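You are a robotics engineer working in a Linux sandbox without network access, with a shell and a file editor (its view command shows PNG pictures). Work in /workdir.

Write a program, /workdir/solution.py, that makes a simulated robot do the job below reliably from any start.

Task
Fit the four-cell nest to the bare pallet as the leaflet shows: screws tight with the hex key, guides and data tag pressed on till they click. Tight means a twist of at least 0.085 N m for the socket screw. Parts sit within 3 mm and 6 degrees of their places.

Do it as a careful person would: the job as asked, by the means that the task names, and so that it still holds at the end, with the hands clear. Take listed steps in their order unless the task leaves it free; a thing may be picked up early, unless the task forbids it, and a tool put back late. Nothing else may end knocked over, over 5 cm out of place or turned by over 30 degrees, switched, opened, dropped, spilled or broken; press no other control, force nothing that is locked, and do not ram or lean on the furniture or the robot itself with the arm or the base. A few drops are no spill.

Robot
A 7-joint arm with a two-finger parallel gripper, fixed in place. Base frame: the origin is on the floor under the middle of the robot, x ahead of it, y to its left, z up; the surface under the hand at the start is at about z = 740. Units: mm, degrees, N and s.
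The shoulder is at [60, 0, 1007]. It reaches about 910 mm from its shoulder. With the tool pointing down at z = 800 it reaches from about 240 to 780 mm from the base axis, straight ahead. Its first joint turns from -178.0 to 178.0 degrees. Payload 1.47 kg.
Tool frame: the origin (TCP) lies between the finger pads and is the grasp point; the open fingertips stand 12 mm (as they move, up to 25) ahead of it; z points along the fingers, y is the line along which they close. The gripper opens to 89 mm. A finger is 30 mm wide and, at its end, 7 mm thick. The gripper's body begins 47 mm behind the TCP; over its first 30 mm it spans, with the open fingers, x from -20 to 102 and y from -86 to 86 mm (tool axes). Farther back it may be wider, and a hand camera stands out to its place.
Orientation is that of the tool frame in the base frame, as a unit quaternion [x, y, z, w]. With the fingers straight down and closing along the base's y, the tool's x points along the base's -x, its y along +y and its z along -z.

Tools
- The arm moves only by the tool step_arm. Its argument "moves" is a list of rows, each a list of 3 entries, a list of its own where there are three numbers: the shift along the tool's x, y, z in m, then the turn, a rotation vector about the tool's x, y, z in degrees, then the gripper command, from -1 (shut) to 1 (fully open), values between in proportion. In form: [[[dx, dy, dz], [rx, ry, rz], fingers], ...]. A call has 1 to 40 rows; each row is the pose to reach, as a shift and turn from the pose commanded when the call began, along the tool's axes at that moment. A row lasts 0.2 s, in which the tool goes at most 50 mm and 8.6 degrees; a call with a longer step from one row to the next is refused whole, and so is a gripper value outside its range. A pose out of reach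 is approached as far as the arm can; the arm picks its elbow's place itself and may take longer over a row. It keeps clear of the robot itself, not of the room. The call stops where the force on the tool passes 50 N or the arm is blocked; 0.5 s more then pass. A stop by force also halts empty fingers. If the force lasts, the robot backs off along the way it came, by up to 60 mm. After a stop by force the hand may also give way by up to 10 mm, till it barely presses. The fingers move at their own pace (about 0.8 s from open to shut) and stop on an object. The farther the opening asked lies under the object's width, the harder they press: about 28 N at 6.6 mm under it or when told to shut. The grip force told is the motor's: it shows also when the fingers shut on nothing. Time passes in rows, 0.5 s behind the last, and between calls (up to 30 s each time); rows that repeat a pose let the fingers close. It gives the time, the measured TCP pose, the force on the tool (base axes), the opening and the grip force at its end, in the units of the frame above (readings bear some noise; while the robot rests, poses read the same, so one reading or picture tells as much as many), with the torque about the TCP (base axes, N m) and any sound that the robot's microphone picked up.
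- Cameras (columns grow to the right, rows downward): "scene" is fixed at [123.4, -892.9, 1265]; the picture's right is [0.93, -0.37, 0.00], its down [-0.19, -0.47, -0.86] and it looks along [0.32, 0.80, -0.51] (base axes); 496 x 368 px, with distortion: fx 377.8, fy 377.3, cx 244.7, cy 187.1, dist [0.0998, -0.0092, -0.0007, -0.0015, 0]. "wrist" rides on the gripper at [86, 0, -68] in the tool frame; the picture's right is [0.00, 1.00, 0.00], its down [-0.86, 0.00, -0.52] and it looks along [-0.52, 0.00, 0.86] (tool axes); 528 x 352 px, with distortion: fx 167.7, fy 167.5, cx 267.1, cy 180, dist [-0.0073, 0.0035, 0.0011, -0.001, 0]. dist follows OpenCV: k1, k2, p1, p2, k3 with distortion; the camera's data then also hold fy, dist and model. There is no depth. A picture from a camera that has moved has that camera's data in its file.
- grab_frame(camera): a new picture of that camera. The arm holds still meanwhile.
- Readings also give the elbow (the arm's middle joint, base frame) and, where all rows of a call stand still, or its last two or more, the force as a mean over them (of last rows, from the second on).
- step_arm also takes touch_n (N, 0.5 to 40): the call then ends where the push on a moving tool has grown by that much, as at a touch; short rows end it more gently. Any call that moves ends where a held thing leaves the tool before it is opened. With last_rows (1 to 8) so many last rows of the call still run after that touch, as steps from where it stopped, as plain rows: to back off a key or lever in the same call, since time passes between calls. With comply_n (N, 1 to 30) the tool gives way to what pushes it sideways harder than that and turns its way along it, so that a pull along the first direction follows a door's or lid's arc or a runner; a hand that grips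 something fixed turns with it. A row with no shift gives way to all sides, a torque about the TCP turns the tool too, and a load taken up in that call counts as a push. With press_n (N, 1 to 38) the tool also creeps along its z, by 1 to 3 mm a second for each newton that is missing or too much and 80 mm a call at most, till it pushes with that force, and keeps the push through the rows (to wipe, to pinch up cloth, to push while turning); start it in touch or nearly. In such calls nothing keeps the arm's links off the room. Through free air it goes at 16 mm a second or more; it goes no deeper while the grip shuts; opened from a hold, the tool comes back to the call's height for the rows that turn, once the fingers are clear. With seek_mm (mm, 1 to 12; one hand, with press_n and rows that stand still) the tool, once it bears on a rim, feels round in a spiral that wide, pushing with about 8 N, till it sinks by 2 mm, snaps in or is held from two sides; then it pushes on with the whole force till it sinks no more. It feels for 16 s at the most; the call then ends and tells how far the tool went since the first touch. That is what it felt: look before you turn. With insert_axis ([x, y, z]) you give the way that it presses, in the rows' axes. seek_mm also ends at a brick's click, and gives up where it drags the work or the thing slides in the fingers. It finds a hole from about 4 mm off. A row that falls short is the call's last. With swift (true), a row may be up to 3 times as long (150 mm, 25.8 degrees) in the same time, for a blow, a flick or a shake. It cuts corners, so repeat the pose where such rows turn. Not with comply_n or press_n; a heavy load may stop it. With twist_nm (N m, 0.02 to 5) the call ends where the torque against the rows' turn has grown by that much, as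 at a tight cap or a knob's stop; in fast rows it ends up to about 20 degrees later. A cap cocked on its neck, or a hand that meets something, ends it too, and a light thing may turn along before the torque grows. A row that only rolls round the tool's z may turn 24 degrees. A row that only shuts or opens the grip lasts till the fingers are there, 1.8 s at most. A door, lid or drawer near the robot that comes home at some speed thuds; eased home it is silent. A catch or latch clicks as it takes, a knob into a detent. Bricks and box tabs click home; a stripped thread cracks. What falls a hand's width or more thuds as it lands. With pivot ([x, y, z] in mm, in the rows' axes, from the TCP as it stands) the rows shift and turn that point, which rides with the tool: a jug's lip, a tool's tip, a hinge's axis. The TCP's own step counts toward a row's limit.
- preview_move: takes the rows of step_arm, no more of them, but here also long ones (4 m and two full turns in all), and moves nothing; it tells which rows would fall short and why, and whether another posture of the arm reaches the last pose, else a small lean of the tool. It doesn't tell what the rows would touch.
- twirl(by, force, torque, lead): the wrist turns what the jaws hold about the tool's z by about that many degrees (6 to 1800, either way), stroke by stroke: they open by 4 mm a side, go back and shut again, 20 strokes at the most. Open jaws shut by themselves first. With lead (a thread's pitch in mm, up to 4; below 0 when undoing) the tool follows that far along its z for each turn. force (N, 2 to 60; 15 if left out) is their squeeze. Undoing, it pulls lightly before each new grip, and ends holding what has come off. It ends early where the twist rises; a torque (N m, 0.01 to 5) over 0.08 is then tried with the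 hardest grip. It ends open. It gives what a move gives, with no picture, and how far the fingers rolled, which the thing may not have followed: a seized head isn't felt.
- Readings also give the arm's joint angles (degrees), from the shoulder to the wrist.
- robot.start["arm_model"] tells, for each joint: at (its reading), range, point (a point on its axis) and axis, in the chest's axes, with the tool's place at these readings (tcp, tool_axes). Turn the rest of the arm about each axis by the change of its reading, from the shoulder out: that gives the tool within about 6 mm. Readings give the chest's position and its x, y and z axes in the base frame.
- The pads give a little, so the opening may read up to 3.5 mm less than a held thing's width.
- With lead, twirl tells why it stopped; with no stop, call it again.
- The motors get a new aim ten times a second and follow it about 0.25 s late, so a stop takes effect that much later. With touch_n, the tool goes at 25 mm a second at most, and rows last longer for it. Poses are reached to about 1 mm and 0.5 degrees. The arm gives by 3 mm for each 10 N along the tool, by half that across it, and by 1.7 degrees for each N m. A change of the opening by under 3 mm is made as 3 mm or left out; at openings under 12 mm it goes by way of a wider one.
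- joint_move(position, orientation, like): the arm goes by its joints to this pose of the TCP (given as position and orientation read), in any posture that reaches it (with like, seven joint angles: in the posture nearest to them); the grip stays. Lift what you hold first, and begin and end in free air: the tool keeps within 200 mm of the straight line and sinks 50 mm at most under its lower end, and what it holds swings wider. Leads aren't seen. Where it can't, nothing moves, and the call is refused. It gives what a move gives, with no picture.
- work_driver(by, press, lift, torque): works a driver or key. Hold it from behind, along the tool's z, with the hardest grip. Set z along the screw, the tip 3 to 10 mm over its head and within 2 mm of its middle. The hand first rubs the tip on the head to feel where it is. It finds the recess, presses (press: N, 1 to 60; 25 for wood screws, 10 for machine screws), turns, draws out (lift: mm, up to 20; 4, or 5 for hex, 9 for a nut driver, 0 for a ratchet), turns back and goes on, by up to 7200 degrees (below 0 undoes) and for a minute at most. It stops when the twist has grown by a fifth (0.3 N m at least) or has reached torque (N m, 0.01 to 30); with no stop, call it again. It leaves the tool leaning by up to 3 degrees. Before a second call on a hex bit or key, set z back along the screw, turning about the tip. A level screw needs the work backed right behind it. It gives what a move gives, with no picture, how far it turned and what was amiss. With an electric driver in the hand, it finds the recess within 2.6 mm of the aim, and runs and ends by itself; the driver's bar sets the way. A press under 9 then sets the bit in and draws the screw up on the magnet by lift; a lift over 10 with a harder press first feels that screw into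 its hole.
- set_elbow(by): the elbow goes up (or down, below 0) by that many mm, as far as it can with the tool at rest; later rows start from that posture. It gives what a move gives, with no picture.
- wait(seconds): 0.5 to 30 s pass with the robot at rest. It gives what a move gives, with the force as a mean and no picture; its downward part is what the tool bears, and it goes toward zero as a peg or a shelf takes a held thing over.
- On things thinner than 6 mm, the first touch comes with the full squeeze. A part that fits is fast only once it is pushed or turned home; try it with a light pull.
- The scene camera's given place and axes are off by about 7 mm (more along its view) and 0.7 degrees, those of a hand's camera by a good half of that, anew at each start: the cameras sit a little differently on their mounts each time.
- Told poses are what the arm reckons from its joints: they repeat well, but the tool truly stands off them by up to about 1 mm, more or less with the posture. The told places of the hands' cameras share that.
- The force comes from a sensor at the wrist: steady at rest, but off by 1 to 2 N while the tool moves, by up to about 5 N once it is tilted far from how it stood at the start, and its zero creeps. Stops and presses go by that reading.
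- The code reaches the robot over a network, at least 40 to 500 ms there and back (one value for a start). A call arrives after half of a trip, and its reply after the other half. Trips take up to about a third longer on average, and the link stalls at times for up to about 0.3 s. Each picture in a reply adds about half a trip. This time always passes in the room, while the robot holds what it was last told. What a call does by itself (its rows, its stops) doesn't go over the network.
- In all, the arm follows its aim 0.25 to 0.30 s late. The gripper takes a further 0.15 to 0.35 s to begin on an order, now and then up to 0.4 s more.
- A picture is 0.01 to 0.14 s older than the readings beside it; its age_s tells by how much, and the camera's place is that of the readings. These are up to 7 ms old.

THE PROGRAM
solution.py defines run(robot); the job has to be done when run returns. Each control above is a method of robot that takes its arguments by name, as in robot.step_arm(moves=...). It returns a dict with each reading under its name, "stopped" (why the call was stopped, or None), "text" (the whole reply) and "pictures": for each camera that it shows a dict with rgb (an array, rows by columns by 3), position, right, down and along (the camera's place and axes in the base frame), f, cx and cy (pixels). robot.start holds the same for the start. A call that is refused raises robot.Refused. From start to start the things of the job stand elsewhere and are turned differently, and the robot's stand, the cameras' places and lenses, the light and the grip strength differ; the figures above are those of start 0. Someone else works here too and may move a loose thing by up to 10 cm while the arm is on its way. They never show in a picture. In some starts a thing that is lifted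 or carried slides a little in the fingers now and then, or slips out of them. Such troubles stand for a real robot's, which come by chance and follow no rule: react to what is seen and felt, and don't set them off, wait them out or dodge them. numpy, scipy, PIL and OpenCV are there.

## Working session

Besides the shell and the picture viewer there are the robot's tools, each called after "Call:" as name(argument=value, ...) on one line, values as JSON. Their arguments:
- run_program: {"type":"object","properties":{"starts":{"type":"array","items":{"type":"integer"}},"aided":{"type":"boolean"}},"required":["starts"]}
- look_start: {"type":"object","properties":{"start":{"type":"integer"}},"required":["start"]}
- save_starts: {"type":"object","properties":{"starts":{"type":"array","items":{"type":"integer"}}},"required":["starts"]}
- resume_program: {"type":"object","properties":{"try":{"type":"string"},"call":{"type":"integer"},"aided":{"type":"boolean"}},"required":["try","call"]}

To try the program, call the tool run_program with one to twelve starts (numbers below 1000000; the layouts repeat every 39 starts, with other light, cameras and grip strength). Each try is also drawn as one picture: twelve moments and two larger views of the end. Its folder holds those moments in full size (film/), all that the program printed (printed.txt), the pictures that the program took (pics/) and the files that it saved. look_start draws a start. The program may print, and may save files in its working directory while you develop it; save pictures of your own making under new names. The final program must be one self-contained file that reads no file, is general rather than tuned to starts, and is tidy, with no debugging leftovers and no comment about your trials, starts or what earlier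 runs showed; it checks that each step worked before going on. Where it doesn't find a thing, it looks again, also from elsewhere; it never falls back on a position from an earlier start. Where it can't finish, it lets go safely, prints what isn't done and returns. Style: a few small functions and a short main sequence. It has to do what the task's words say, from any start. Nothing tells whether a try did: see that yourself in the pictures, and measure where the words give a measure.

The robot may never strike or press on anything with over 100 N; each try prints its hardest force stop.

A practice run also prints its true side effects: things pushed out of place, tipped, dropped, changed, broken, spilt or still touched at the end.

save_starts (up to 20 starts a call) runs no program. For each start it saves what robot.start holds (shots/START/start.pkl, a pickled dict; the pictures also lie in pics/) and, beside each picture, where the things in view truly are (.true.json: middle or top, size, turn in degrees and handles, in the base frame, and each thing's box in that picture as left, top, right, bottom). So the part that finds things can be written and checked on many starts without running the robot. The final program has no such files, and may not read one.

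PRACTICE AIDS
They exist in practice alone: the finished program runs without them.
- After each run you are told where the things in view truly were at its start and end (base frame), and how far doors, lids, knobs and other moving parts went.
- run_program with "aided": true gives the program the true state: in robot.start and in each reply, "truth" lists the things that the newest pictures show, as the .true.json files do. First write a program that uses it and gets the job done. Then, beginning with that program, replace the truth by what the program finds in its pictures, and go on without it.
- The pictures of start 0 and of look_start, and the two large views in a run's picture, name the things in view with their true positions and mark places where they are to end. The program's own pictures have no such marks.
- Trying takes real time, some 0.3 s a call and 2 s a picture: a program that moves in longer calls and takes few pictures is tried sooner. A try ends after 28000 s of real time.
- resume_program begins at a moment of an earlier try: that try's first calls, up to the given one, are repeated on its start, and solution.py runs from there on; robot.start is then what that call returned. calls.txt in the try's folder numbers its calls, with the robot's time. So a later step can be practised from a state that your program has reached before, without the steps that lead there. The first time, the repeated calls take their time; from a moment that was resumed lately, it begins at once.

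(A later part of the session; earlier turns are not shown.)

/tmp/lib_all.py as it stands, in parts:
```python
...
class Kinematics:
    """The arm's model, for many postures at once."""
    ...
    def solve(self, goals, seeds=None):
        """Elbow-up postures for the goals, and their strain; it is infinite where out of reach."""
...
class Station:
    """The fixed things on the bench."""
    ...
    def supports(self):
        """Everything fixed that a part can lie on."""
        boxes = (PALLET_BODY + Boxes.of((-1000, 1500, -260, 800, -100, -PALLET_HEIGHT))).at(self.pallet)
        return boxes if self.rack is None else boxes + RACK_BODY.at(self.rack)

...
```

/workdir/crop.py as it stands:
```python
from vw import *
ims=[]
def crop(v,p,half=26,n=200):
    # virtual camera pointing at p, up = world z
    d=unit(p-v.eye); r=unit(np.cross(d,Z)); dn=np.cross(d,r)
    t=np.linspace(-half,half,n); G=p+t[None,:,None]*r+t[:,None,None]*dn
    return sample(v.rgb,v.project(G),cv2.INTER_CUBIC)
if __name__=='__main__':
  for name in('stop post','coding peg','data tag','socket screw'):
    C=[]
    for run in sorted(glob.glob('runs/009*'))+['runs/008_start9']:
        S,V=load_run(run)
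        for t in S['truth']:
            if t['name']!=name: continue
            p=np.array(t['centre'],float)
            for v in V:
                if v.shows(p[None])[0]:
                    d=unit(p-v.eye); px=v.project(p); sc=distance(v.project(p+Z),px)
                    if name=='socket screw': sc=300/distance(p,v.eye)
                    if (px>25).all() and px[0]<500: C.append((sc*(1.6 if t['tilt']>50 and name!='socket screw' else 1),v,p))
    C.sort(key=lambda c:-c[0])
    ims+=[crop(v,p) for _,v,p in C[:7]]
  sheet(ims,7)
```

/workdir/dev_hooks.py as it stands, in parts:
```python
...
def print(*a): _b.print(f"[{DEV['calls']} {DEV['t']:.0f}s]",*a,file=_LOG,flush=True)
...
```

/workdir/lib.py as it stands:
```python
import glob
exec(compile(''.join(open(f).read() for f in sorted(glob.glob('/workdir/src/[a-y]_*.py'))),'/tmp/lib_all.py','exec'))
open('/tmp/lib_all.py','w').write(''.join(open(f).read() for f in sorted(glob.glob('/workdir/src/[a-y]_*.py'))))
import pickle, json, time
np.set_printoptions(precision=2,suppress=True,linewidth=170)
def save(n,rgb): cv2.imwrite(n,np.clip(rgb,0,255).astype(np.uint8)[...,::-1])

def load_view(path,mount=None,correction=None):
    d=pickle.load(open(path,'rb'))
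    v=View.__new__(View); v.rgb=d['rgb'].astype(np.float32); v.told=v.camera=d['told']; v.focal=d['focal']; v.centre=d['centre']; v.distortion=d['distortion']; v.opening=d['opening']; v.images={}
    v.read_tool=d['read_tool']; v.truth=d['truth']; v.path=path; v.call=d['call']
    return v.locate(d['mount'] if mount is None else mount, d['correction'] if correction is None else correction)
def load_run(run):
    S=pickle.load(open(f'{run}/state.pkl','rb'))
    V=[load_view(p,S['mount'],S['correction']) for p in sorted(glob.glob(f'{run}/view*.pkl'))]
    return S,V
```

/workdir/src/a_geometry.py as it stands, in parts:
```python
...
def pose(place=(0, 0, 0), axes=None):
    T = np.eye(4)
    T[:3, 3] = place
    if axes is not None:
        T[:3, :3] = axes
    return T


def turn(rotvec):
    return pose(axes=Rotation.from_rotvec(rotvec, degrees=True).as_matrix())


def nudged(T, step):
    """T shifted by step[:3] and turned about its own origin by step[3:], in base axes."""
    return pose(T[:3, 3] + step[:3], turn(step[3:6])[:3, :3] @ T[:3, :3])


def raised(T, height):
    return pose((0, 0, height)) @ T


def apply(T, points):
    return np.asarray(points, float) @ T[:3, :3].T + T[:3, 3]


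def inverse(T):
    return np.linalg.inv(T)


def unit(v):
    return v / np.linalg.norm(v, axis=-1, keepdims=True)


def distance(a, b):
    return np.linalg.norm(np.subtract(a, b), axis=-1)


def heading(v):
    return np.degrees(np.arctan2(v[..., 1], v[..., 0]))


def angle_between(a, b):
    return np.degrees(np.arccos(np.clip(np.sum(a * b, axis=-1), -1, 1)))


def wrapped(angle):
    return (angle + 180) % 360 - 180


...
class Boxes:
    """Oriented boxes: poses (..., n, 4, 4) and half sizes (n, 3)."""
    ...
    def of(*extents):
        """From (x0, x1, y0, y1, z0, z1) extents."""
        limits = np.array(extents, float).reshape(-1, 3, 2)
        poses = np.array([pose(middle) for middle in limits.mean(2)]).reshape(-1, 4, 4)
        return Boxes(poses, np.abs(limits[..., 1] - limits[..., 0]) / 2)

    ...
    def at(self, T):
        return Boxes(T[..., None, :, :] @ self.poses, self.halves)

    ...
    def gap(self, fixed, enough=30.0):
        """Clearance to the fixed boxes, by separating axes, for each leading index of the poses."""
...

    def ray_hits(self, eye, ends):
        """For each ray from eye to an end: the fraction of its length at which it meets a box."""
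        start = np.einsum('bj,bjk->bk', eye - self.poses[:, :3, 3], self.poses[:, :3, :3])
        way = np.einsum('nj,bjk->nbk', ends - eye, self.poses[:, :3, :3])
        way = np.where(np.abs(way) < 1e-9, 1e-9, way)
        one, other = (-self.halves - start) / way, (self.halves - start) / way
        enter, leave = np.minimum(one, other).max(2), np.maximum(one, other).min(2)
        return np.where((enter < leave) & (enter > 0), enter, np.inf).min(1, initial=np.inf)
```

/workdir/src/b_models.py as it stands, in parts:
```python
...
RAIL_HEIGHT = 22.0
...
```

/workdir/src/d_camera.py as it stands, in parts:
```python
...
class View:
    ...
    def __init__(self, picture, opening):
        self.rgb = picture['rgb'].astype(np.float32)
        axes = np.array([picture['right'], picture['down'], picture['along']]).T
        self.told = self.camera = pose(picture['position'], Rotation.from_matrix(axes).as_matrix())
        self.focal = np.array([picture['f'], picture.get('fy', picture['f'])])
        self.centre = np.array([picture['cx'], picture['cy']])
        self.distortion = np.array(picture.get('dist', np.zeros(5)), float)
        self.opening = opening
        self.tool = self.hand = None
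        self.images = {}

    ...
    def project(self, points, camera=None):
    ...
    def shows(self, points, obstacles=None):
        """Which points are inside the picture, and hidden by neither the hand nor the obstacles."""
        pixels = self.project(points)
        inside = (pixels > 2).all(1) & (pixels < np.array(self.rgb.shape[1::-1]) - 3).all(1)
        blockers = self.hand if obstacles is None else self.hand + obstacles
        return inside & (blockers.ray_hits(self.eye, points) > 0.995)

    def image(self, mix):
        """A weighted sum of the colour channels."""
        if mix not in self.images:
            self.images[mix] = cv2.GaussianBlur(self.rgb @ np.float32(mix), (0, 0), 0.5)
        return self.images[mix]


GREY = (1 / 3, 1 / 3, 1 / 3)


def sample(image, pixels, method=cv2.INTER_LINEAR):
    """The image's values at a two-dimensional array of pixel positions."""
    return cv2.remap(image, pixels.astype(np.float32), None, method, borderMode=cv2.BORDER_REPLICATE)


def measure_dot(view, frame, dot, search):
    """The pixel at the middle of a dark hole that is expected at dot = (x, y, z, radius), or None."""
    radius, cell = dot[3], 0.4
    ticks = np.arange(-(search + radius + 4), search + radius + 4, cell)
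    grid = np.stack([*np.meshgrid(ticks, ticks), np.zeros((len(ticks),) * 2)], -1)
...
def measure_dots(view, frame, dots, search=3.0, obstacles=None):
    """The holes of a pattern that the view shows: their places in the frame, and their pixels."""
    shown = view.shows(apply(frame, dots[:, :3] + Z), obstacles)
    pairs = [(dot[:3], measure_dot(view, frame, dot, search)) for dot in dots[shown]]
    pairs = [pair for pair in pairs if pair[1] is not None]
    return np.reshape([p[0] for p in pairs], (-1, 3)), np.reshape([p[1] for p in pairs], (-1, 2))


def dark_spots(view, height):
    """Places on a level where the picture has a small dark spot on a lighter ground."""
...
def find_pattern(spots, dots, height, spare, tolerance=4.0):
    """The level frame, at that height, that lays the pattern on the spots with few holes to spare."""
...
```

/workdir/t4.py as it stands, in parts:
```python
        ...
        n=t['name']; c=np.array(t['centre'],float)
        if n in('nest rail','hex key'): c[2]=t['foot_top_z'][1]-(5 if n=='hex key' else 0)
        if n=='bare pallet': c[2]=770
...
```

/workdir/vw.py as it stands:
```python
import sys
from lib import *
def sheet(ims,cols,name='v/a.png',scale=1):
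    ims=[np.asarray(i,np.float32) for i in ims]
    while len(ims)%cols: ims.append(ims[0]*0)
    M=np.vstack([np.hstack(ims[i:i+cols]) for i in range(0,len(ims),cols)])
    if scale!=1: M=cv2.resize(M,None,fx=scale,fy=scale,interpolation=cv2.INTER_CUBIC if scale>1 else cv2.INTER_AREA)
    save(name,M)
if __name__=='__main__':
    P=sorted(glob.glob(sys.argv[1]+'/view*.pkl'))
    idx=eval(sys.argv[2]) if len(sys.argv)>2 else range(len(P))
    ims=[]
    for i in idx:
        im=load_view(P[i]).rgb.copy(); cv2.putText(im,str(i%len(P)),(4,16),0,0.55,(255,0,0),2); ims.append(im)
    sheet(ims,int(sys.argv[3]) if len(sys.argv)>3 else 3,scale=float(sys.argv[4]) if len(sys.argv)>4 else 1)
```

View /workdir/v/a.png

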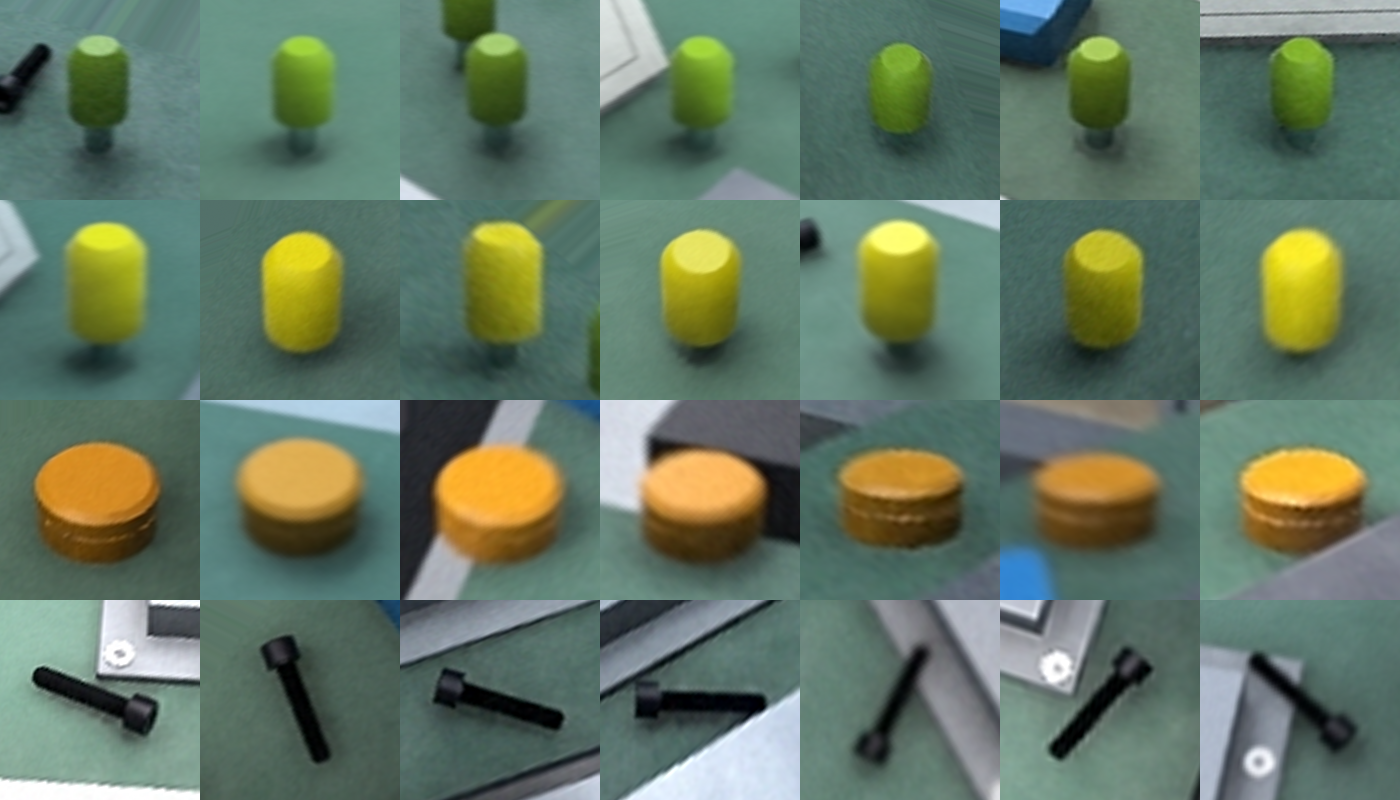

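```bash
cd /workdir
python3 - <<'EOF'
s=open('src/b_models.py').read()
s+='''# Leaflet frame: origin in the middle of the board's lower edge, y backwards.
LEAFLET_BOXES = (Boxes.of((-213, 213, -3, 8, 0, 300)).at(turn(-X * 26.8))
                 + Boxes.of((-213, 213, 0, 196, 0, 6), (-213, 213, 70, 196, 0, 130)))


# ---------------------------------------------------------------- the parts

def block(x, y, low, high):
    return np.array(list(itertools.product((-x, x), (-y, y), (low, high))), float)


def turned(*profile):
    """Points on a round body with the given (radius, z) corners."""
    angles = np.radians(np.arange(0, 360, 15))
    return np.array([(r * np.cos(a), r * np.sin(a), z) for r, z in profile for a in angles])


@dataclass(eq=False)
class Kind:
    """A kind of part. Its frame has the origin in the middle, and z up when it is fitted."""
    name: str
    solids: list            # convex pieces
    shown: int              # so many of the pieces have the kind's colour
    hues: tuple             # None for black
    mix: tuple              # weights of red, green and blue that make it stand out
    rests: list             # turns that lay it down stably
    seat: float             # the middle's height over the face that it is fitted on
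    is_round: bool = True

    def __post_init__(self):
        self.points = np.vstack(self.solids)
        self.boxes = Boxes.of(*[np.c_[s.min(0), s.max(0)].ravel() for s in self.solids])
        self.size = np.ptp(self.points, axis=0).max()
        self.rests = [raised(T, -apply(T, self.points)[:, 2].min()) for T in map(turn, self.rests)]


UPRIGHT, LYING, ON_END, INVERTED = 0 * X, 90 * X, 90 * Y, 180 * X
RAIL = Kind('rail', [block(122, 14, -11, 11)], 1, None, (1, 0, 0), [UPRIGHT, LYING], 11, False)
GUIDE = Kind('side guide', [block(32, 9, -20, 20)], 1, (97, 112), (-1, 0, 1), [UPRIGHT, LYING, ON_END], 20, False)
TAG = Kind('data tag', [turned((15.5, -8), (16, -7), (16, 6.5), (14.5, 8))], 1, (11, 22), (1, 0, -1), [UPRIGHT, LYING], 8)
PEG = Kind('coding peg', [turned((10, -7), (10, 16), (7, 19)), turned((4, -19), (4, -7))], 1, (23, 33), (0, 1, -1),
           [UPRIGHT, LYING, INVERTED], 7)
POST = Kind('stop post', [turned((8, -6), (8, 13), (5, 16)), turned((4, -16), (4, -6))], 1, (34, 52), (0, 1, -1),
            [UPRIGHT, LYING, INVERTED], 6)
SCREW = Kind('screw', [turned((5, 11), (5, 17)), turned((2.4, -17), (3, -16), (3, 11))], 2, None, (-0.3, -0.4, -0.3),
             [85.5 * X, INVERTED], -11)
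KEY = Kind('hex key', [block(36, 9, 34, 52), turned((2.8, -52), (2.8, 34))], 1, (166, 184), (1, -1, 0),
           [UPRIGHT, 86 * X], 52, False)
RAIL_DOTS = np.array([(s * x, 0, 11, r) for s in (-1, 1) for x, r in ((108, 3.3), (71, 4), (30, 4))], float)


@dataclass(eq=False)
class Part:
    kind: Kind
    pose: np.ndarray
    match: float = 1.0      # how well the pictures agree with it, from 0 to 1

    @property
    def place(self):
        return self.pose[:3, 3]

    def boxes(self):
        return self.kind.boxes.at(self.pose)


'''
open('src/b_models.py','w').write(s)
s=open('src/a_geometry.py').read()
s=s.replace('''    def ray_hits(''','''    def top(self, points):
        """The height of the highest box under each point; the boxes are taken as level."""
        heights = np.full(points.shape[:-1], -np.inf)
        for T, half in zip(self.poses, self.halves):
            inside = (np.abs((points - T[:3, 3])[..., :2] @ T[:2, :2]) <= half[:2]).all(-1)
            heights[inside] = np.maximum(heights[inside], T[2, 3] + half[2])
        return heights

    def ray_hits(''')
open('src/a_geometry.py','w').write(s)
s=open('src/d_camera.py').read()
s=s.replace('''        return self.images[mix]

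''','''        return self.images[mix]

    def mask(self, hues):
        """Where the picture has a strong colour of these hues or, without hues, is black on a lighter ground."""
        if hues not in self.images:
            if hues is None:
                grey = self.image(GREY)
                found = grey < 0.55 * cv2.morphologyEx(grey, cv2.MORPH_CLOSE, np.ones((21, 21)))
            else:
                hue, strength, light = cv2.split(cv2.cvtColor(cv2.blur(self.rgb, (2, 2)) / 255, cv2.COLOR_RGB2HSV))
                found = ((hue / 2 - hues[0]) % 180 < hues[1] - hues[0] + 1) & (strength > 0.4) & (light > 0.15)
            self.images[hues] = np.pad(np.float32(found[1:-1, 1:-1]), 1)
        return self.images[hues]

''').replace("cv2.blur(self.rgb, (2, 2))","cv2.GaussianBlur(self.rgb, (0, 0), 0.6)")
open('src/d_camera.py','w').write(s)
EOF
cat > src/e_finding.py <<'EOF'
# ---------------------------------------------------------------- finding parts in pictures

CELL = 2.0
FREE = np.array([0.05, 0.05, 0.05, 0.02, 0.02, 0.02])
RESTING = np.array([0.05, 0.05, 1e5, 1e5, 1e5, 0.02])


def outline(view, kind, T, obstacles):
    """The visible points of the part's outline, and the outline's normals there in the picture."""
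    hulls, points, normals = [], [], []
    for solid in kind.solids[:kind.shown]:
        corners = apply(T, solid)
        pixels = np.float32(view.project(corners))
        order = cv2.convexHull(pixels, returnPoints=False)[:, 0]
        after = np.roll(order, -1)
        sides = pixels[after] - pixels[order]
        ends = np.cumsum(distance(sides, 0) + 1e-6)
        along = (np.arange(48) + 0.5) / 48 * ends[-1]
        i = np.searchsorted(ends, along)
        back = ((ends[i] - along) / (distance(sides[i], 0) + 1e-6))[:, None]
        points.append(back * corners[order[i]] + (1 - back) * corners[after[i]])
        normals.append(unit(sides[i] + 1e-9) @ [[0, -1], [1, 0]])
        hulls.append(pixels[order])
    points, normals = np.vstack(points), np.vstack(normals)
    keep = view.shows(points + 1.5 * unit(view.eye - T[:3, 3]) + Z, obstacles)
    if len(hulls) > 1:
        beside = view.project(points) + normals
        keep &= [all(cv2.pointPolygonTest(hull, tuple(p), False) < 0 for hull in hulls) for p in beside]
    return points[keep], normals[keep]


def edges(view, kind, T, obstacles, reach):
    """Along the outline: how it moves with the pose, how far off the picture's edge is, and how clear that is."""
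    points, normals = outline(view, kind, T, obstacles)
    if len(points) < 12:
        return np.zeros((0, 6)), np.zeros(0), np.zeros(0), np.zeros(0)
    pixels = view.project(points)
    slopes = np.stack([np.sum((view.project(points + axis) - pixels) * normals, 1) for axis in (X, Y, Z)], 1)
    scale = np.median(distance(slopes, 0))
    span = max(2.0, reach * scale)
    steps = np.arange(-np.ceil(span) - 1.5, np.ceil(span) + 1.6, 0.5)
    profile = sample(view.image(kind.mix), pixels[:, None] + steps[:, None] * normals[:, None], cv2.INTER_CUBIC)
    drop, steps = profile[:, :-4] - profile[:, 4:], steps[2:-2]
    best = (drop * np.exp(-0.5 * (steps / span) ** 2))[:, 1:-1].argmax(1) + 1
    before, peak, after = (drop[np.arange(len(best)), best + k] for k in (-1, 0, 1))
    offsets = steps[best] + np.clip(0.25 * (before - after) / np.minimum(before - 2 * peak + after, -1e-6), -0.5, 0.5)
    clear = np.clip((peak - 6) / 24, 0, 1)
    motion = np.hstack([slopes, np.radians(np.cross(points - T[:3, 3], slopes))])
    return motion, offsets, clear, np.exp(-(offsets / (0.5 + 0.7 * scale)) ** 2)


def fit_outline(kind, T, views, obstacles, stiffness, reaches=(6, 4, 3, 2, 1.5)):
    """The part whose outline lies best on the pictures' edges, starting from the pose T."""
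    for reach in reaches:
        motion, offsets, clear, near = map(np.concatenate, zip(*[edges(v, kind, T, obstacles, reach) for v in views]))
        step = np.zeros(6)
        for _ in range(3):
            weighted = motion.T * (clear / (1 + ((offsets - motion @ step) / (0.4 * reach)) ** 2))
            step = np.linalg.solve(weighted @ motion + np.diag(stiffness), weighted @ offsets)
        T = nudged(T, step)
    return Part(kind, T, np.sum(clear * near) / (len(near) + 6))


def best_views(views, kind, T, obstacles, count=4):
    """The views that show most of the part from nearest by."""
    worth = [len(outline(view, kind, T, obstacles)[0]) / distance(view.eye, T[:3, 3]) for view in views]
    return [views[i] for i in np.argsort(worth)[::-1][:count]]


def agreement(kind, views, points, obstacles):
    """For a map of points: the share of the views that see the kind's colour there."""
    votes = np.array([sample(view.mask(kind.hues), view.project(points)) for view in views])
    likely = votes.sum(0) > 0.5
    shown = np.array([view.shows(points[likely], obstacles) for view in views])
    share = np.zeros(likely.shape, np.float32)
    share[likely] = (votes[:, likely] * shown).sum(0) / (shown.sum(0) + 0.3)
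    return share


def footprint(kind, T):
    """A filter that answers 1 to the part's shape from above, and less to larger shapes."""
    middle = int(kind.size * 0.7 / CELL) + 5
    inside = np.zeros((2 * middle + 1,) * 2, np.uint8)
    for solid in kind.solids[:kind.shown]:
        corners = (apply(T, solid)[:, :2] / CELL * 0.9 + middle) * 16
        cv2.fillConvexPoly(inside, cv2.convexHull(np.int32(corners)), 1, shift=4)
    ring = cv2.dilate(inside, np.ones((7, 7))) - cv2.dilate(inside, np.ones((3, 3)))
    return np.float32(inside / inside.sum() - 0.6 * ring / ring.sum())


def settle(kind, guesses, views, supports, obstacles):
    """The best fit from resting poses; a leaning pose is taken only where it is clearly better."""
    views = best_views(views, kind, guesses[0], obstacles)
    fits = [fit_outline(kind, T, views, obstacles, RESTING) for T in guesses]
    fits.sort(key=lambda part: -part.match)
    if fits[0].match > 0.3 and len(views) > 1:
        leaning = [fit_outline(kind, part.pose, views, obstacles, FREE, (4, 3, 2, 1.5, 1.5)) for part in fits[:2]]
        leaning = max(leaning, key=lambda part: part.match)
        corners = apply(leaning.pose, kind.points)
        if leaning.match > fits[0].match + 0.07 and (corners[:, 2] - supports.top(corners)).min() < 6:
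            return leaning
    return fits[0]


def find_coloured(kind, count, views, ground, supports, obstacles):
    """Up to count parts of a kind on the ground, a map of points in rows along y and columns along x."""
    frame = turn(Z * heading(ground[0, 1] - ground[0, 0]))
    share = agreement(kind, views, ground + Z * (4 if kind.hues is None else 13), obstacles)
    laid = [[frame @ turn(Z * yaw) @ rest for yaw in range(0, 15 if kind.is_round and abs(rest[2, 2]) > 0.9 else 360, 15)]
            for rest in kind.rests]
    answers = [np.array([cv2.filter2D(share, -1, footprint(kind, inverse(frame) @ T)) for T in poses]) for poses in laid]
    best = np.max([answer.max(0) for answer in answers], 0)
    parts = []
    for _ in range(count + 8):
        if best.max() < 0.3 or sum(part.match > 0.65 for part in parts) >= count:
            break
        spot = ground.reshape(-1, 3)[best.argmax()]
        near = distance(ground[..., :2], spot[:2]) < 6 + kind.size / 5
        guesses = []
        for poses, answer in zip(laid, answers):
            i, j = np.unravel_index(answer[:, near].argmax(), (len(poses), near.sum()))
            both_ways = {i, (i + len(poses) // 2) % len(poses)} if kind.is_round else {i}
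            guesses += [pose(ground[near][j]) @ poses[k] for k in both_ways]
        part = settle(kind, guesses, views, supports, obstacles)
        best[near] = 0
        if part.match > 0.45 and all(part.boxes().gap(other.boxes()) > -3 for other in parts):
            parts.append(part)
            best[distance(ground[..., :2], part.place[:2]) < kind.size / 3] = 0
            for solid in kind.solids:
                best[distance(ground[..., :2], apply(part.pose, solid).mean(0)[:2]) < 7] = 0
    return sorted(parts, key=lambda part: -part.match)[:count]


def fit_rail(T, views, obstacles):
    """The rail whose holes lie best on those in the pictures, starting from the pose T."""
    for search in (8.0, 3.0):
        seen = [(view, *measure_dots(view, T, RAIL_DOTS, search, obstacles)) for view in views]

        def misfit(step):
            errors = [(view.project(apply(nudged(T, step), points)) - pixels).ravel() for view, points, pixels in seen]
            return np.concatenate(errors + [step * [0.01, 0.01, 0.1, 0.3, 0.3, 0.01]])

        fit = least_squares(misfit, np.zeros(6), loss='soft_l1', f_scale=0.4)
        T = nudged(T, fit.x)
    holes = {tuple(point) for _, points, _ in seen for point in points}
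    return Part(RAIL, T, len(holes) / 6 * (np.median(np.abs(fit.fun)) < 0.7))


def find_rails(count, views, levels, obstacles):
    """Up to count rails that lie on one of the levels."""
    rails = []
    for level, view in itertools.product(levels, views):
        spots = dark_spots(view, level + RAIL_HEIGHT)
        while len(rails) < count:
            for rail in rails:
                spots = spots[np.abs(apply(inverse(rail.pose), spots)[:, :2] / [130, 20]).max(1) > 1]
            T = find_pattern(spots, RAIL_DOTS, level + RAIL.seat, spare=1, tolerance=2.5)
            rail = None if T is None else fit_rail(T, best_views(views, RAIL, T, obstacles), obstacles)
            if rail is None or rail.match < 0.8 or any(rail.boxes().gap(other.boxes()) < -3 for other in rails):
                break
            rails.append(rail)
    return rails


def find_leaflet(views, ground):
    """The leaflet's pose, from where its lower edge ends the green mat."""
    green = np.zeros(ground.shape[:2], np.float32)
    for view in views:
        light = view.image(GREY)
        mat = np.pad(np.float32((view.image((-1, 1, 0)) > 0.13 * light) & (light > 40))[1:-1, 1:-1], 1)
        green = np.maximum(green, sample(mat, view.project(ground)))
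    middle = 130
    x, y = np.meshgrid(*[np.arange(-middle, middle + 1) * CELL] * 2)
    best = (0, None)
    for yaw in np.arange(-25, 25.1, 0.5):
        along, back = np.moveaxis(np.stack([x, y], -1) @ turn(Z * yaw)[:2, :2], -1, 0)
        depth = np.minimum(210 - np.abs(along), back)
        rim = np.float32(-np.sign(depth) * (np.abs(depth) < 10) * (back < 60))
        answer = cv2.filter2D(green, -1, 2 * rim / np.abs(rim).sum())
        if answer.max() > best[0]:
            place = ground.reshape(-1, 3)[answer.argmax()]
            best = (answer.max(), pose(place) @ turn(Z * (yaw + heading(ground[0, 1] - ground[0, 0]))))
    return best[1] if best[0] > 0.55 else None


EOF
cat > t2.py <<'EOF'
import sys
from vw import *
class FA:  # fake arm
    def __init__(s,S): s.model=Kinematics(S['start'])
def station(S):
    st=Station(FA(S)); st.pallet=S['pallet']; st.rack=S['rack']; return st
def grid(st,u0,u1,v0,v1,flat=False):
    u,v=np.meshgrid(np.arange(u0,u1,CELL),np.arange(v0,v1,CELL))
    G=apply(st.pallet,np.stack([u,v,0*u],-1)); G[...,2]=st.bench_top if flat else np.maximum(st.supports().top(G),st.bench_top); return G
NAME={'rail':'nest rail','screw':'socket screw'}
def report(parts,kind,truth,st):
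    TT=[t for t in truth if t['name']==NAME.get(kind.name,kind.name)]
    out=[]
    for p in parts:
        t=min(TT,key=lambda t:distance(t['centre'],p.place)) if TT else dict(centre=[0,0,0],tilt=0)
        e=p.place-t['centre']; tilt=angle_between(p.pose[:3,2],Z)
        bad=np.linalg.norm(e)>2.5 or min(abs(tilt-t['tilt']),abs(180-tilt-t['tilt']) if kind is GUIDE else 99)>5
        out.append(f"{'!!' if bad else ''}{p.match:.2f}/{np.linalg.norm(e):.1f}"+(f"[{e} tilt {tilt:.0f} vs {t['tilt']} uv {apply(inverse(st.pallet),p.place)}]" if bad else ''))
    return f"{kind.name[-5:]} {len(parts)}/{len(TT)} "+' '.join(out)
if __name__=='__main__':
  for run in sys.argv[1:]:
    S,V=load_run(run); V=V[S['first']:]; st=station(S); t0=time.time()
    st.leaflet=find_leaflet(V,grid(st,-420,420,100,420,True))
    t=[t for t in S['truth'] if t['name']=='leaflet'][0]
    print(run,'leaflet',None if st.leaflet is None else (apply(st.leaflet,(0,96.5,133))-t['centre'],round(wrapped(heading(st.leaflet[:3,0])-t['yaw']),1)),round(time.time()-t0,1))
    ob=st.supports()+LEAFLET_BOXES.at(st.leaflet); G=grid(st,-620,620,-260,380)
    out=[]
    R=find_rails(2,V,[st.bench_top],ob); out.append(report(R,RAIL,S['truth'],st))
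    K=[fit_outline(KEY,st.rack@pose((0,0,56))@turn(Z*90),best_views(V,KEY,st.rack@pose((0,0,56)),ob),ob,FREE)]; out.append(report(K,KEY,S['truth'],st))
    for p in R+K: ob=ob+p.boxes()
    for kind,n in((GUIDE,2),(TAG,1),(PEG,1),(POST,4),(SCREW,4)):
        P=find_coloured(kind,n,V,G,st.supports(),ob); out.append(report(P,kind,S['truth'],st))
        for p in P: ob=ob+p.boxes()
    print('   ',' | '.join(out),round(time.time()-t0,1))
EOF
python3 t2.py runs/009_start* runs/008_start9
```

```text
runs/009_start0 leaflet (array([6.96, 2.34, 0.24]), np.float64(0.0)) 0.9
    rail 2/2 1.00/0.7 1.00/0.5 | x key 1/1 !!0.68/5.2[[-1.14  4.89 -1.44] tilt 7 vs 0 uv [385.3   28.96  24.32]] | guide 2/2 0.70/0.3 0.58/1.0 | a tag 1/1 0.73/0.4 | g peg 1/1 0.80/0.4 |  post 4/4 0.62/0.7 0.61/0.8 0.60/0.3 0.60/0.5 | screw 4/4 0.84/0.6 0.82/0.7 0.79/0.8 0.74/0.6 12.3
runs/009_start1 leaflet (array([ 6.91,  2.6 , -0.16]), np.float64(-0.6)) 0.7
    rail 2/2 1.00/1.8 1.00/1.3 | x key 1/1 !!0.62/8.6[[-2.63  8.06 -1.34] tilt 11 vs 0 uv [381.71  29.09  24.81]] | guide 1/2 0.53/2.0 | a tag 1/1 0.75/1.2 | g peg 1/1 0.74/1.9 |  post 4/4 !!0.68/4.3[[-2.75 -2.36 -2.34] tilt 11 vs 0 uv [460.01 128.06 -16.19]] !!0.57/0.5[[-0.16 -0.06 -0.43] tilt 15 vs 0 uv [413.93 -54.4  -10.27]] 0.54/2.1 0.51/2.0 | screw 4/4 0.73/1.3 0.71/0.8 0.69/2.0 0.64/1.9 13.3
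runs/009_start2 leaflet (array([8.48, 0.72, 0.64]), np.float64(0.5)) 0.7
    rail 2/2 1.00/2.1 !!1.00/2.6[[1.85 0.78 1.65] tilt 0 vs 0 uv [-398.61  119.54  -17.99]] | x key 1/1 !!0.63/4.5[[ 0.75  4.48 -0.12] tilt 6 vs 0 uv [385.7   29.51  25.24]] | guide 2/2 !!0.79/2.2[[2.08 0.69 0.34] tilt 96 vs 90 uv [  62.5  -202.19  -21.3 ]] !!0.72/2.1[[ 1.93  0.76 -0.38] tilt 85 vs 90 uv [-319.56 -162.37  -22.03]] | a tag 1/1 0.76/0.9 | g peg 1/1 0.84/0.8 |  post 4/4 0.70/1.2 0.66/1.4 0.64/2.2 0.61/1.4 | screw 4/4 0.91/2.3 0.88/2.3 0.87/1.6 0.86/1.6 11.9
runs/009_start3 leaflet (array([ 5.61, -2.7 , -0.06]), np.float64(-0.0)) 0.6
    rail 2/2 1.00/1.3 1.00/0.8 | x key 1/1 !!0.64/6.1[[-0.44  5.96 -1.09] tilt 9 vs 0 uv [383.52  29.48  24.96]] | guide 2/2 0.62/0.1 0.59/0.1 | a tag 1/1 0.70/0.5 | g peg 1/1 0.76/1.1 |  post 4/4 0.64/0.9 0.63/0.6 0.61/0.4 0.55/1.1 | screw 4/4 0.81/0.9 0.79/0.8 0.79/1.4 !!0.70/2.0[[ 0.93 -0.24 -1.81] tilt 86 vs 95 uv [ 305.79 -111.19  -25.75]] 12.2
runs/009_start4 leaflet (array([3.75, 2.94, 0.04]), np.float64(0.0)) 0.6
    rail 2/2 1.00/0.7 1.00/0.7 | x key 1/1 !!0.58/3.8[[-2.85  2.14 -1.38] tilt 6 vs 0 uv [385.6   29.27  24.58]] | guide 1/2 0.47/0.4 | a tag 1/1 0.70/1.7 | g peg 1/1 0.75/1.7 |  post 4/4 0.59/0.8 0.57/1.1 0.52/1.5 0.50/0.6 | screw 4/4 0.77/1.5 0.77/0.4 0.77/0.5 0.75/1.1 10.2
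runs/009_start5 leaflet (array([ 3.98,  1.04, -1.9 ]), np.float64(1.0)) 0.6
    rail 2/2 1.00/1.4 1.00/1.4 | x key 1/1 !!0.64/6.6[[-0.73  5.93 -2.83] tilt 8 vs 0 uv [384.21  28.93  25.08]] | guide 1/2 0.66/1.3 | a tag 1/1 0.76/2.0 | g peg 1/1 0.79/2.0 |  post 4/4 0.63/2.0 !!0.61/2.9[[ 1.35 -0.25 -2.54] tilt 11 vs 0 uv [ 302.45 -105.02  -10.64]] 0.59/1.9 !!0.57/2.7[[ 1.03  0.29 -2.51] tilt 11 vs 0 uv [ 191.93 -158.39  -14.61]] | screw 4/4 0.79/1.8 0.78/1.9 !!0.77/2.6[[ 0.56 -0.49 -2.52] tilt 92 vs 94 uv [301.61  92.19 -24.62]] !!0.66/3.7[[ 0.06  0.28 -3.66] tilt 86 vs 93 uv [437.87  23.74 -25.75]] 11.2
runs/009_start6 leaflet (array([3.27, 5.74, 0.24]), np.float64(0.5)) 0.7
    rail 2/2 1.00/0.8 1.00/0.7 | x key 1/1 !!0.59/7.0[[-5.43  4.23 -1.05] tilt 9 vs 0 uv [383.72  29.11  24.71]] | guide 2/2 0.76/1.0 0.62/0.4 | a tag 1/1 0.78/0.3 | g peg 1/1 0.80/0.3 |  post 4/4 0.69/0.4 0.67/0.4 0.65/0.5 0.63/0.8 | screw 4/4 0.90/0.8 0.89/0.7 0.88/0.9 0.87/1.1 13.0
runs/009_start7 leaflet (array([ 1.3 ,  3.56, -0.35]), np.float64(0.5)) 0.7
    rail 2/2 1.00/1.0 1.00/0.8 | x key 1/1 !!0.56/5.6[[-4.29  2.88 -2.06] tilt 6 vs 0 uv [384.95  29.33  24.3 ]] | guide 2/2 0.69/0.5 0.68/0.8 | a tag 1/1 0.79/0.6 | g peg 1/1 0.78/0.5 |  post 4/4 0.66/0.5 0.63/0.9 0.62/0.6 0.57/0.7 | screw 4/4 0.87/0.4 0.86/0.7 0.86/0.7 0.85/0.4 13.4
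runs/008_start9 leaflet (array([ 2.88,  5.15, -0.05]), np.float64(-0.0)) 0.7
    rail 2/2 1.00/0.7 1.00/1.0 | x key 1/1 !!0.59/7.7[[-6.42  4.13 -1.31] tilt 9 vs 0 uv [382.88  29.13  24.74]] | guide 2/2 !!0.59/3.5[[-0.21 -0.05 -3.49] tilt 2 vs 0 uv [  47.33 -172.45  -13.44]] 0.53/1.6 | a tag 1/1 0.78/0.3 | g peg 1/1 0.78/0.8 |  post 4/4 !!0.72/1.0[[-0.37 -0.38 -0.8 ] tilt 5 vs 0 uv [218.49 148.26 -14.74]] 0.63/1.3 0.58/0.3 0.53/2.2 | screw 4/4 0.82/0.7 0.82/0.7 0.80/1.2 0.80/0.9 12.5
```

```bash
cd /workdir; cat > ov.py <<'EOF'
from t2 import *
def overlay(v,part,ob,n=260,half=None,reach=2):
    half=half or part.kind.size*0.75+6
    c=v.project(part.place); s=max(distance(v.project(part.place+a),c) for a in(X,Y,Z)); h=half*s; k=n/(2*h)
    M=np.array([[k,0,n/2-k*c[0]],[0,k,n/2-k*c[1]]])
    im=cv2.warpAffine(v.rgb,M,(n,n),flags=cv2.INTER_CUBIC)
    pts,nr=outline(v,part.kind,part.pose,ob)
    if len(pts)>=12:
        _,off,cl,_=edges(v,part.kind,part.pose,ob,reach); px=v.project(pts)
        for p,nn,o,c_ in zip(px,nr,off,cl):
            cv2.circle(im,tuple(np.int32(M@[*p,1]+.5)),1,(255,0,0),-1)
            if c_>.3: cv2.circle(im,tuple(np.int32(M@[*(p+nn*o),1]+.5)),1,(255,255,255),-1)
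    cv2.putText(im,f'{part.match:.2f} {s:.1f}',(3,14),0,.45,(255,255,0),1)
    return im
def tpose(t): return pose(t['centre'])@turn(Z*t['yaw'])@turn(X*t['tilt'])
if __name__=='__main__':
    ims=[]
    S,V=load_run('runs/009_start0'); V=V[S['first']:]; st=station(S); ob=st.supports()
    for kind,i in((GUIDE,1),(POST,0),(TAG,0),(KEY,0)):
        t=[t for t in S['truth'] if t['name']==kind.name][i]; T=tpose(t)
        W=best_views(V,kind,T,ob,5); p=fit_outline(kind,T,W,ob,RESTING)
        ims+=[overlay(v,p,ob) for v in W]
    sheet(ims,5)
EOF
python3 ov.py
```

```text
(no output)
```

View /workdir/v/a.png

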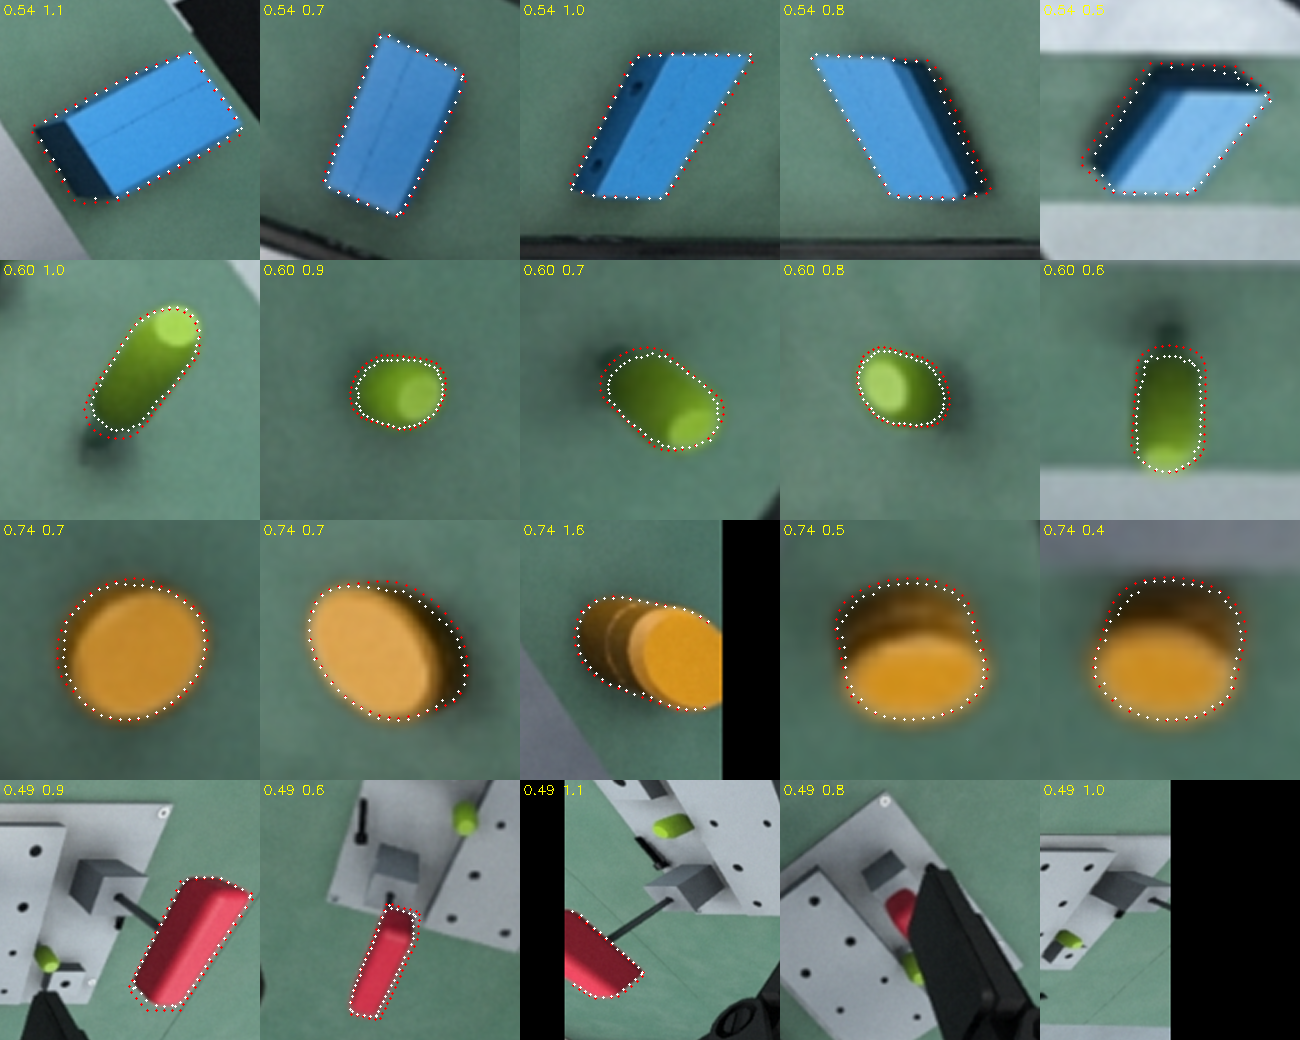

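```bash
cd /workdir; python3 - <<'EOF'
s=open('src/e_finding.py').read()
a=s.index("    profile = sample(view.image(kind.mix)"); b=s.index("    motion = np.hstack")
s=s[:a]+'''    profile = sample(view.smooth, pixels[:, None] + steps[:, None] * normals[:, None], cv2.INTER_CUBIC).clip(0)
    likeness, light = np.log(profile + 8) @ kind.mix, (profile / 255) ** GAMMA
    leaves = np.clip((likeness[:, :-6] - likeness[:, 6:] - 0.1) / 0.25, 0, 1)
    change, steps = distance(light[:, 2:-4], light[:, 4:-2]), steps[3:-3]
    best = (leaves * change * np.exp(-0.5 * (steps / span) ** 2))[:, 1:-1].argmax(1) + 1
    before, peak, after = (change[np.arange(len(best)), best + k] for k in (-1, 0, 1))
    offsets = steps[best] + np.clip(0.25 * (before - after) / np.minimum(before - 2 * peak + after, -1e-9), -0.5, 0.5)
    clear = leaves[np.arange(len(best)), best]
'''+s[b:]
s=s.replace("np.arange(-np.ceil(span) - 1.5, np.ceil(span) + 1.6, 0.5)","np.arange(-np.ceil(span) - 2, np.ceil(span) + 2.1, 0.5)").replace("CELL = 2.0\n","CELL = 2.0\nGAMMA = 1.0\n")
open('src/e_finding.py','w').write(s)
s=open('src/d_camera.py').read()
s=s.replace("        self.rgb = picture['rgb'].astype(np.float32)\n","        self.rgb = picture['rgb'].astype(np.float32)\n        self.smooth = cv2.GaussianBlur(self.rgb, (0, 0), 0.55)\n")
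s=s.replace("cv2.GaussianBlur(self.rgb @ np.float32(mix), (0, 0), 0.5)","self.smooth @ np.float32(mix)").replace("cv2.GaussianBlur(self.rgb, (0, 0), 0.6) / 255","self.smooth / 255")
open('src/d_camera.py','w').write(s)
s=open('lib.py').read()
s=s.replace("v.images={}","v.images={}; v.smooth=cv2.GaussianBlur(v.rgb,(0,0),0.55)")
open('lib.py','w').write(s)
EOF
cat > t3.py <<'EOF'
import lib
from ov import *
R=[load_run(r) for r in sorted(glob.glob('runs/009*')) if not r.endswith('5')]
for g in (1.0,2.2):
  lib.GAMMA=g
  for kind in (GUIDE,TAG,PEG,POST,SCREW):
    O=[];M=[]
    for S,V in R:
        V=V[S['first']:]; st=station(S); ob=st.supports()
        for t in S['truth']:
            if t['name']!=NAME.get(kind.name,kind.name): continue
            if kind is SCREW:
                if t['tilt']!=85: continue
                W=best_views(V,kind,tpose(t),ob); p=settle(kind,[pose(t['centre'])@turn(Z*y)@turn(X*85.5) for y in range(0,360,30)],W,ob,ob)
            else:
                T=tpose(t); W=best_views(V,kind,T,ob); p=fit_outline(kind,T,W,ob,RESTING)
            M.append(p.match)
            for v in W:
                pts,_=outline(v,kind,p.pose,ob)
                m,off,cl,_=edges(v,kind,p.pose,ob,2)
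                if len(off): O.append(np.c_[apply(inverse(p.pose),pts),off/distance(m[:,:3],0),cl,off])
    O=np.vstack(O); O=O[O[:,4]>.5]
    zs=np.linspace(O[:,2].min()-.01,O[:,2].max()+.01,9)
    print(g,kind.name,'match',np.round(np.percentile(M,[0,50]),2),'px',np.median(O[:,5]).round(2),' '.join(f'{(a+b)/2:.0f}:{np.median(O[(O[:,2]>a)&(O[:,2]<b),3]):.2f}' for a,b in zip(zs,zs[1:]) if ((O[:,2]>a)&(O[:,2]<b)).any()))
EOF
python3 t3.py
cat > t4.py <<'EOF'
from crop import *
ims=[]
for run in ['runs/008_start9']+sorted(glob.glob('runs/009*')):
    S,V=load_run(run)
    for t in S['truth']:
        if t['name']!='side guide': continue
        p=np.array(t['centre'],float); ax=apply(turn(Z*t['yaw']),X)
        C=[(abs(unit(p-v.eye)@ax)**2/distance(p,v.eye),v) for v in V if v.shows(p+np.array([[30,30,0],[-30,-30,0],[30,-30,0],[-30,30,0]])).all()]
        C.sort(key=lambda c:-c[0])
        ims+=[(c*(3 if t['tilt']==0 else 1),crop(v,p,40,260)**.7*5.3) for c,v in C[:4 if t['tilt']==0 else 1]]
ims.sort(key=lambda c:-c[0])
sheet([i for _,i in ims[:10]],5)
EOF
python3 t4.py 2>/dev/null
```

```text
1.0 side guide match [0.48 0.64] px -0.38 -18:-0.43 -13:-0.28 -8:-0.19 -3:-0.09 3:-0.04 8:-0.06 13:-0.11 18:-1.40
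1.0 data tag match [0.72 0.78] px -0.21 -7:-0.29 -5:-0.57 -3:-0.70 -1:-0.72 1:-0.68 3:-0.74 5:-0.43 7:-0.26
1.0 coding peg match [0.79 0.82] px -0.23 -5:-0.28 -2:-0.25 1:-0.23 4:-0.23 8:-0.15 11:-0.20 14:-0.21 17:-0.35
1.0 stop post match [0.55 0.65] px -0.44 -5:-1.00 -2:-0.33 1:-0.29 4:-0.26 6:-0.23 9:-0.27 12:-0.59 15:0.14
1.0 screw match [0.54 0.82] px -0.33 -15:-0.63 -11:-0.47 -6:-0.41 -2:-0.43 2:-0.43 6:-0.39 11:-0.38 15:-0.39
2.2 side guide match [0.48 0.58] px -0.48 -18:-0.51 -13:-0.33 -8:-0.23 -3:-0.19 3:-0.08 8:-0.27 13:-0.25 18:-1.61
2.2 data tag match [0.58 0.64] px -0.3 -7:-0.01 -5:-0.28 -3:-0.11 -1:-1.20 1:-1.80 3:-1.65 5:-0.97 7:-0.62
2.2 coding peg match [0.75 0.78] px -0.17 -5:-0.22 -2:0.05 1:0.04 4:0.08 8:0.06 11:-0.02 14:-0.10 17:-0.52
2.2 stop post match [0.51 0.66] px -0.2 -5:-0.57 -2:0.10 1:0.12 4:0.11 6:0.12 9:0.11 12:-0.67 15:0.05
2.2 screw match [0.61 0.88] px 0.08 -15:-0.05 -11:0.12 -6:0.15 -2:0.17 2:0.16 6:0.27 11:0.20 15:0.06
```

View /workdir/v/a.png

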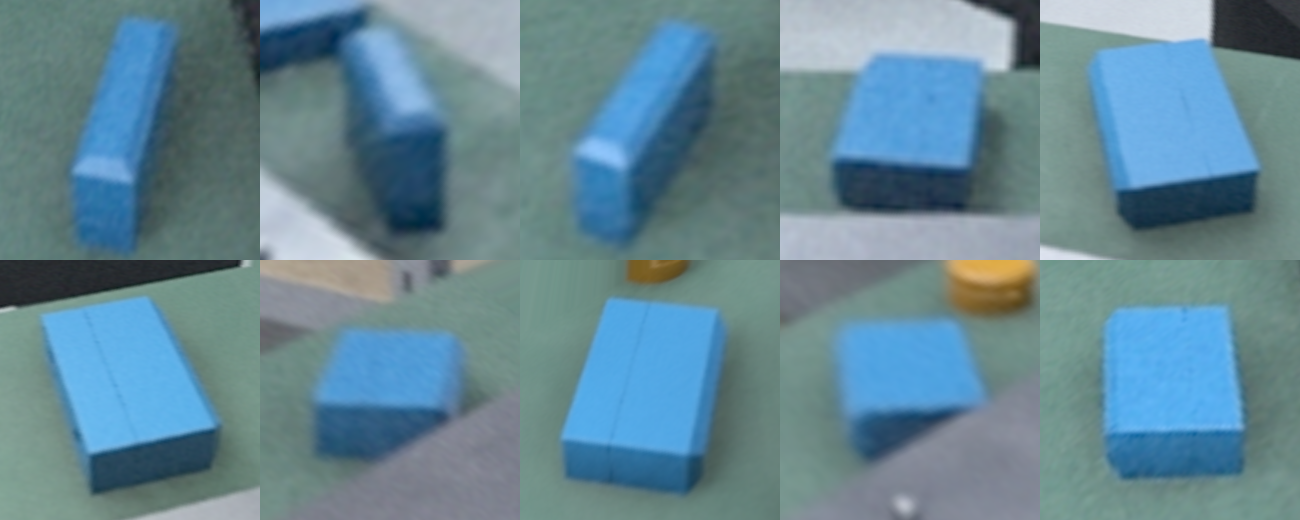

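```bash
cd /workdir; python3 - <<'EOF'
s=open('src/e_finding.py').read()
s=s.replace("likeness, light = np.log(profile + 8) @ kind.mix, (profile / 255) ** GAMMA","likeness = np.log(profile + 8) @ kind.mix").replace("distance(light[:, 2:-4], light[:, 4:-2]), steps[3:-3]","distance(profile[:, 2:-4], profile[:, 4:-2]), steps[3:-3] + EDGE_BIAS").replace("GAMMA = 1.0\n","EDGE_BIAS = 0.25    # pixels by which blur makes a part look smaller\n")
open('src/e_finding.py','w').write(s)
s=open('src/b_models.py').read()
s=s.replace('''def block(x, y, low, high):
    return np.array(list(itertools.product((-x, x), (-y, y), (low, high))), float)
''','''def block(*profile):
    """The corners of a body with the given (half length, half width, z) sections."""
    return np.array([(s * x, t * y, z) for x, y, z in profile for s in (-1, 1) for t in (-1, 1)], float)
''')
s=s.replace("block(122, 14, -11, 11)","block((122, 14, -11), (122, 14, 11))").replace("[block(32, 9, -20, 20)]","[block((32, 9, -20), (32, 9, 15), (28.5, 5.5, 20))]").replace("block(36, 9, 34, 52)","block((34, 7, 34), (36, 9, 36), (36, 9, 50), (34, 7, 52))")
s=s.replace("turned((8, -6), (8, 13), (5, 16))","turned((8, -5.2), (8, 12), (5.6, 16))").replace("(10, 16), (7, 19)","(10, 15), (7.3, 19)")
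open('src/b_models.py','w').write(s)
s=open('t3.py').read()
s=s.replace("for g in (1.0,2.2):","for g in (1.0,):").replace("(GUIDE,TAG,PEG,POST,SCREW)","(GUIDE,TAG,PEG,POST,KEY)").replace("p=fit_outline(kind,T,W,ob,RESTING)","p=max([fit_outline(kind,T@turn(X*a),W,ob,RESTING) for a in((0,180) if kind is GUIDE else (0,))],key=lambda p:p.match); kind is GUIDE and print(np.round([fit_outline(kind,T@turn(X*a),W,ob,RESTING).match for a in(0,180)],2),end='')")
open('t3.py','w').write(s)
EOF
python3 t3.py
```

```text
[0.72 0.61][0.72 0.65][0.66 0.59][0.77 0.6 ][0.77 0.66][0.75 0.66][0.68 0.63][0.69 0.52][0.68 0.6 ][0.71 0.63][0.85 0.72][0.8  0.47][0.73 0.63][0.82 0.62]1.0 side guide match [0.66 0.73] px 0.08 -18:0.05 -13:0.08 -8:0.09 -3:0.22 3:0.25 8:0.26 13:0.40 18:0.01
1.0 data tag match [0.7  0.78] px 0.03 -7:0.10 -5:-0.23 -3:-0.27 -1:-0.38 1:-0.56 3:-0.41 5:-0.10 7:0.08
1.0 coding peg match [0.85 0.88] px 0.07 -5:0.04 -2:0.04 1:0.14 4:0.09 8:0.15 11:0.11 14:0.05 17:0.29
1.0 stop post match [0.58 0.78] px -0.15 -4:-0.47 -1:0.03 1:0.04 4:0.09 7:0.11 9:0.07 12:-0.26 15:0.04
1.0 hex key match [0.54 0.62] px -0.1 35:0.79 37:-1.47 40:-1.83 42:-1.28 44:-1.71 46:-1.19 49:-1.83 51:-0.27
```

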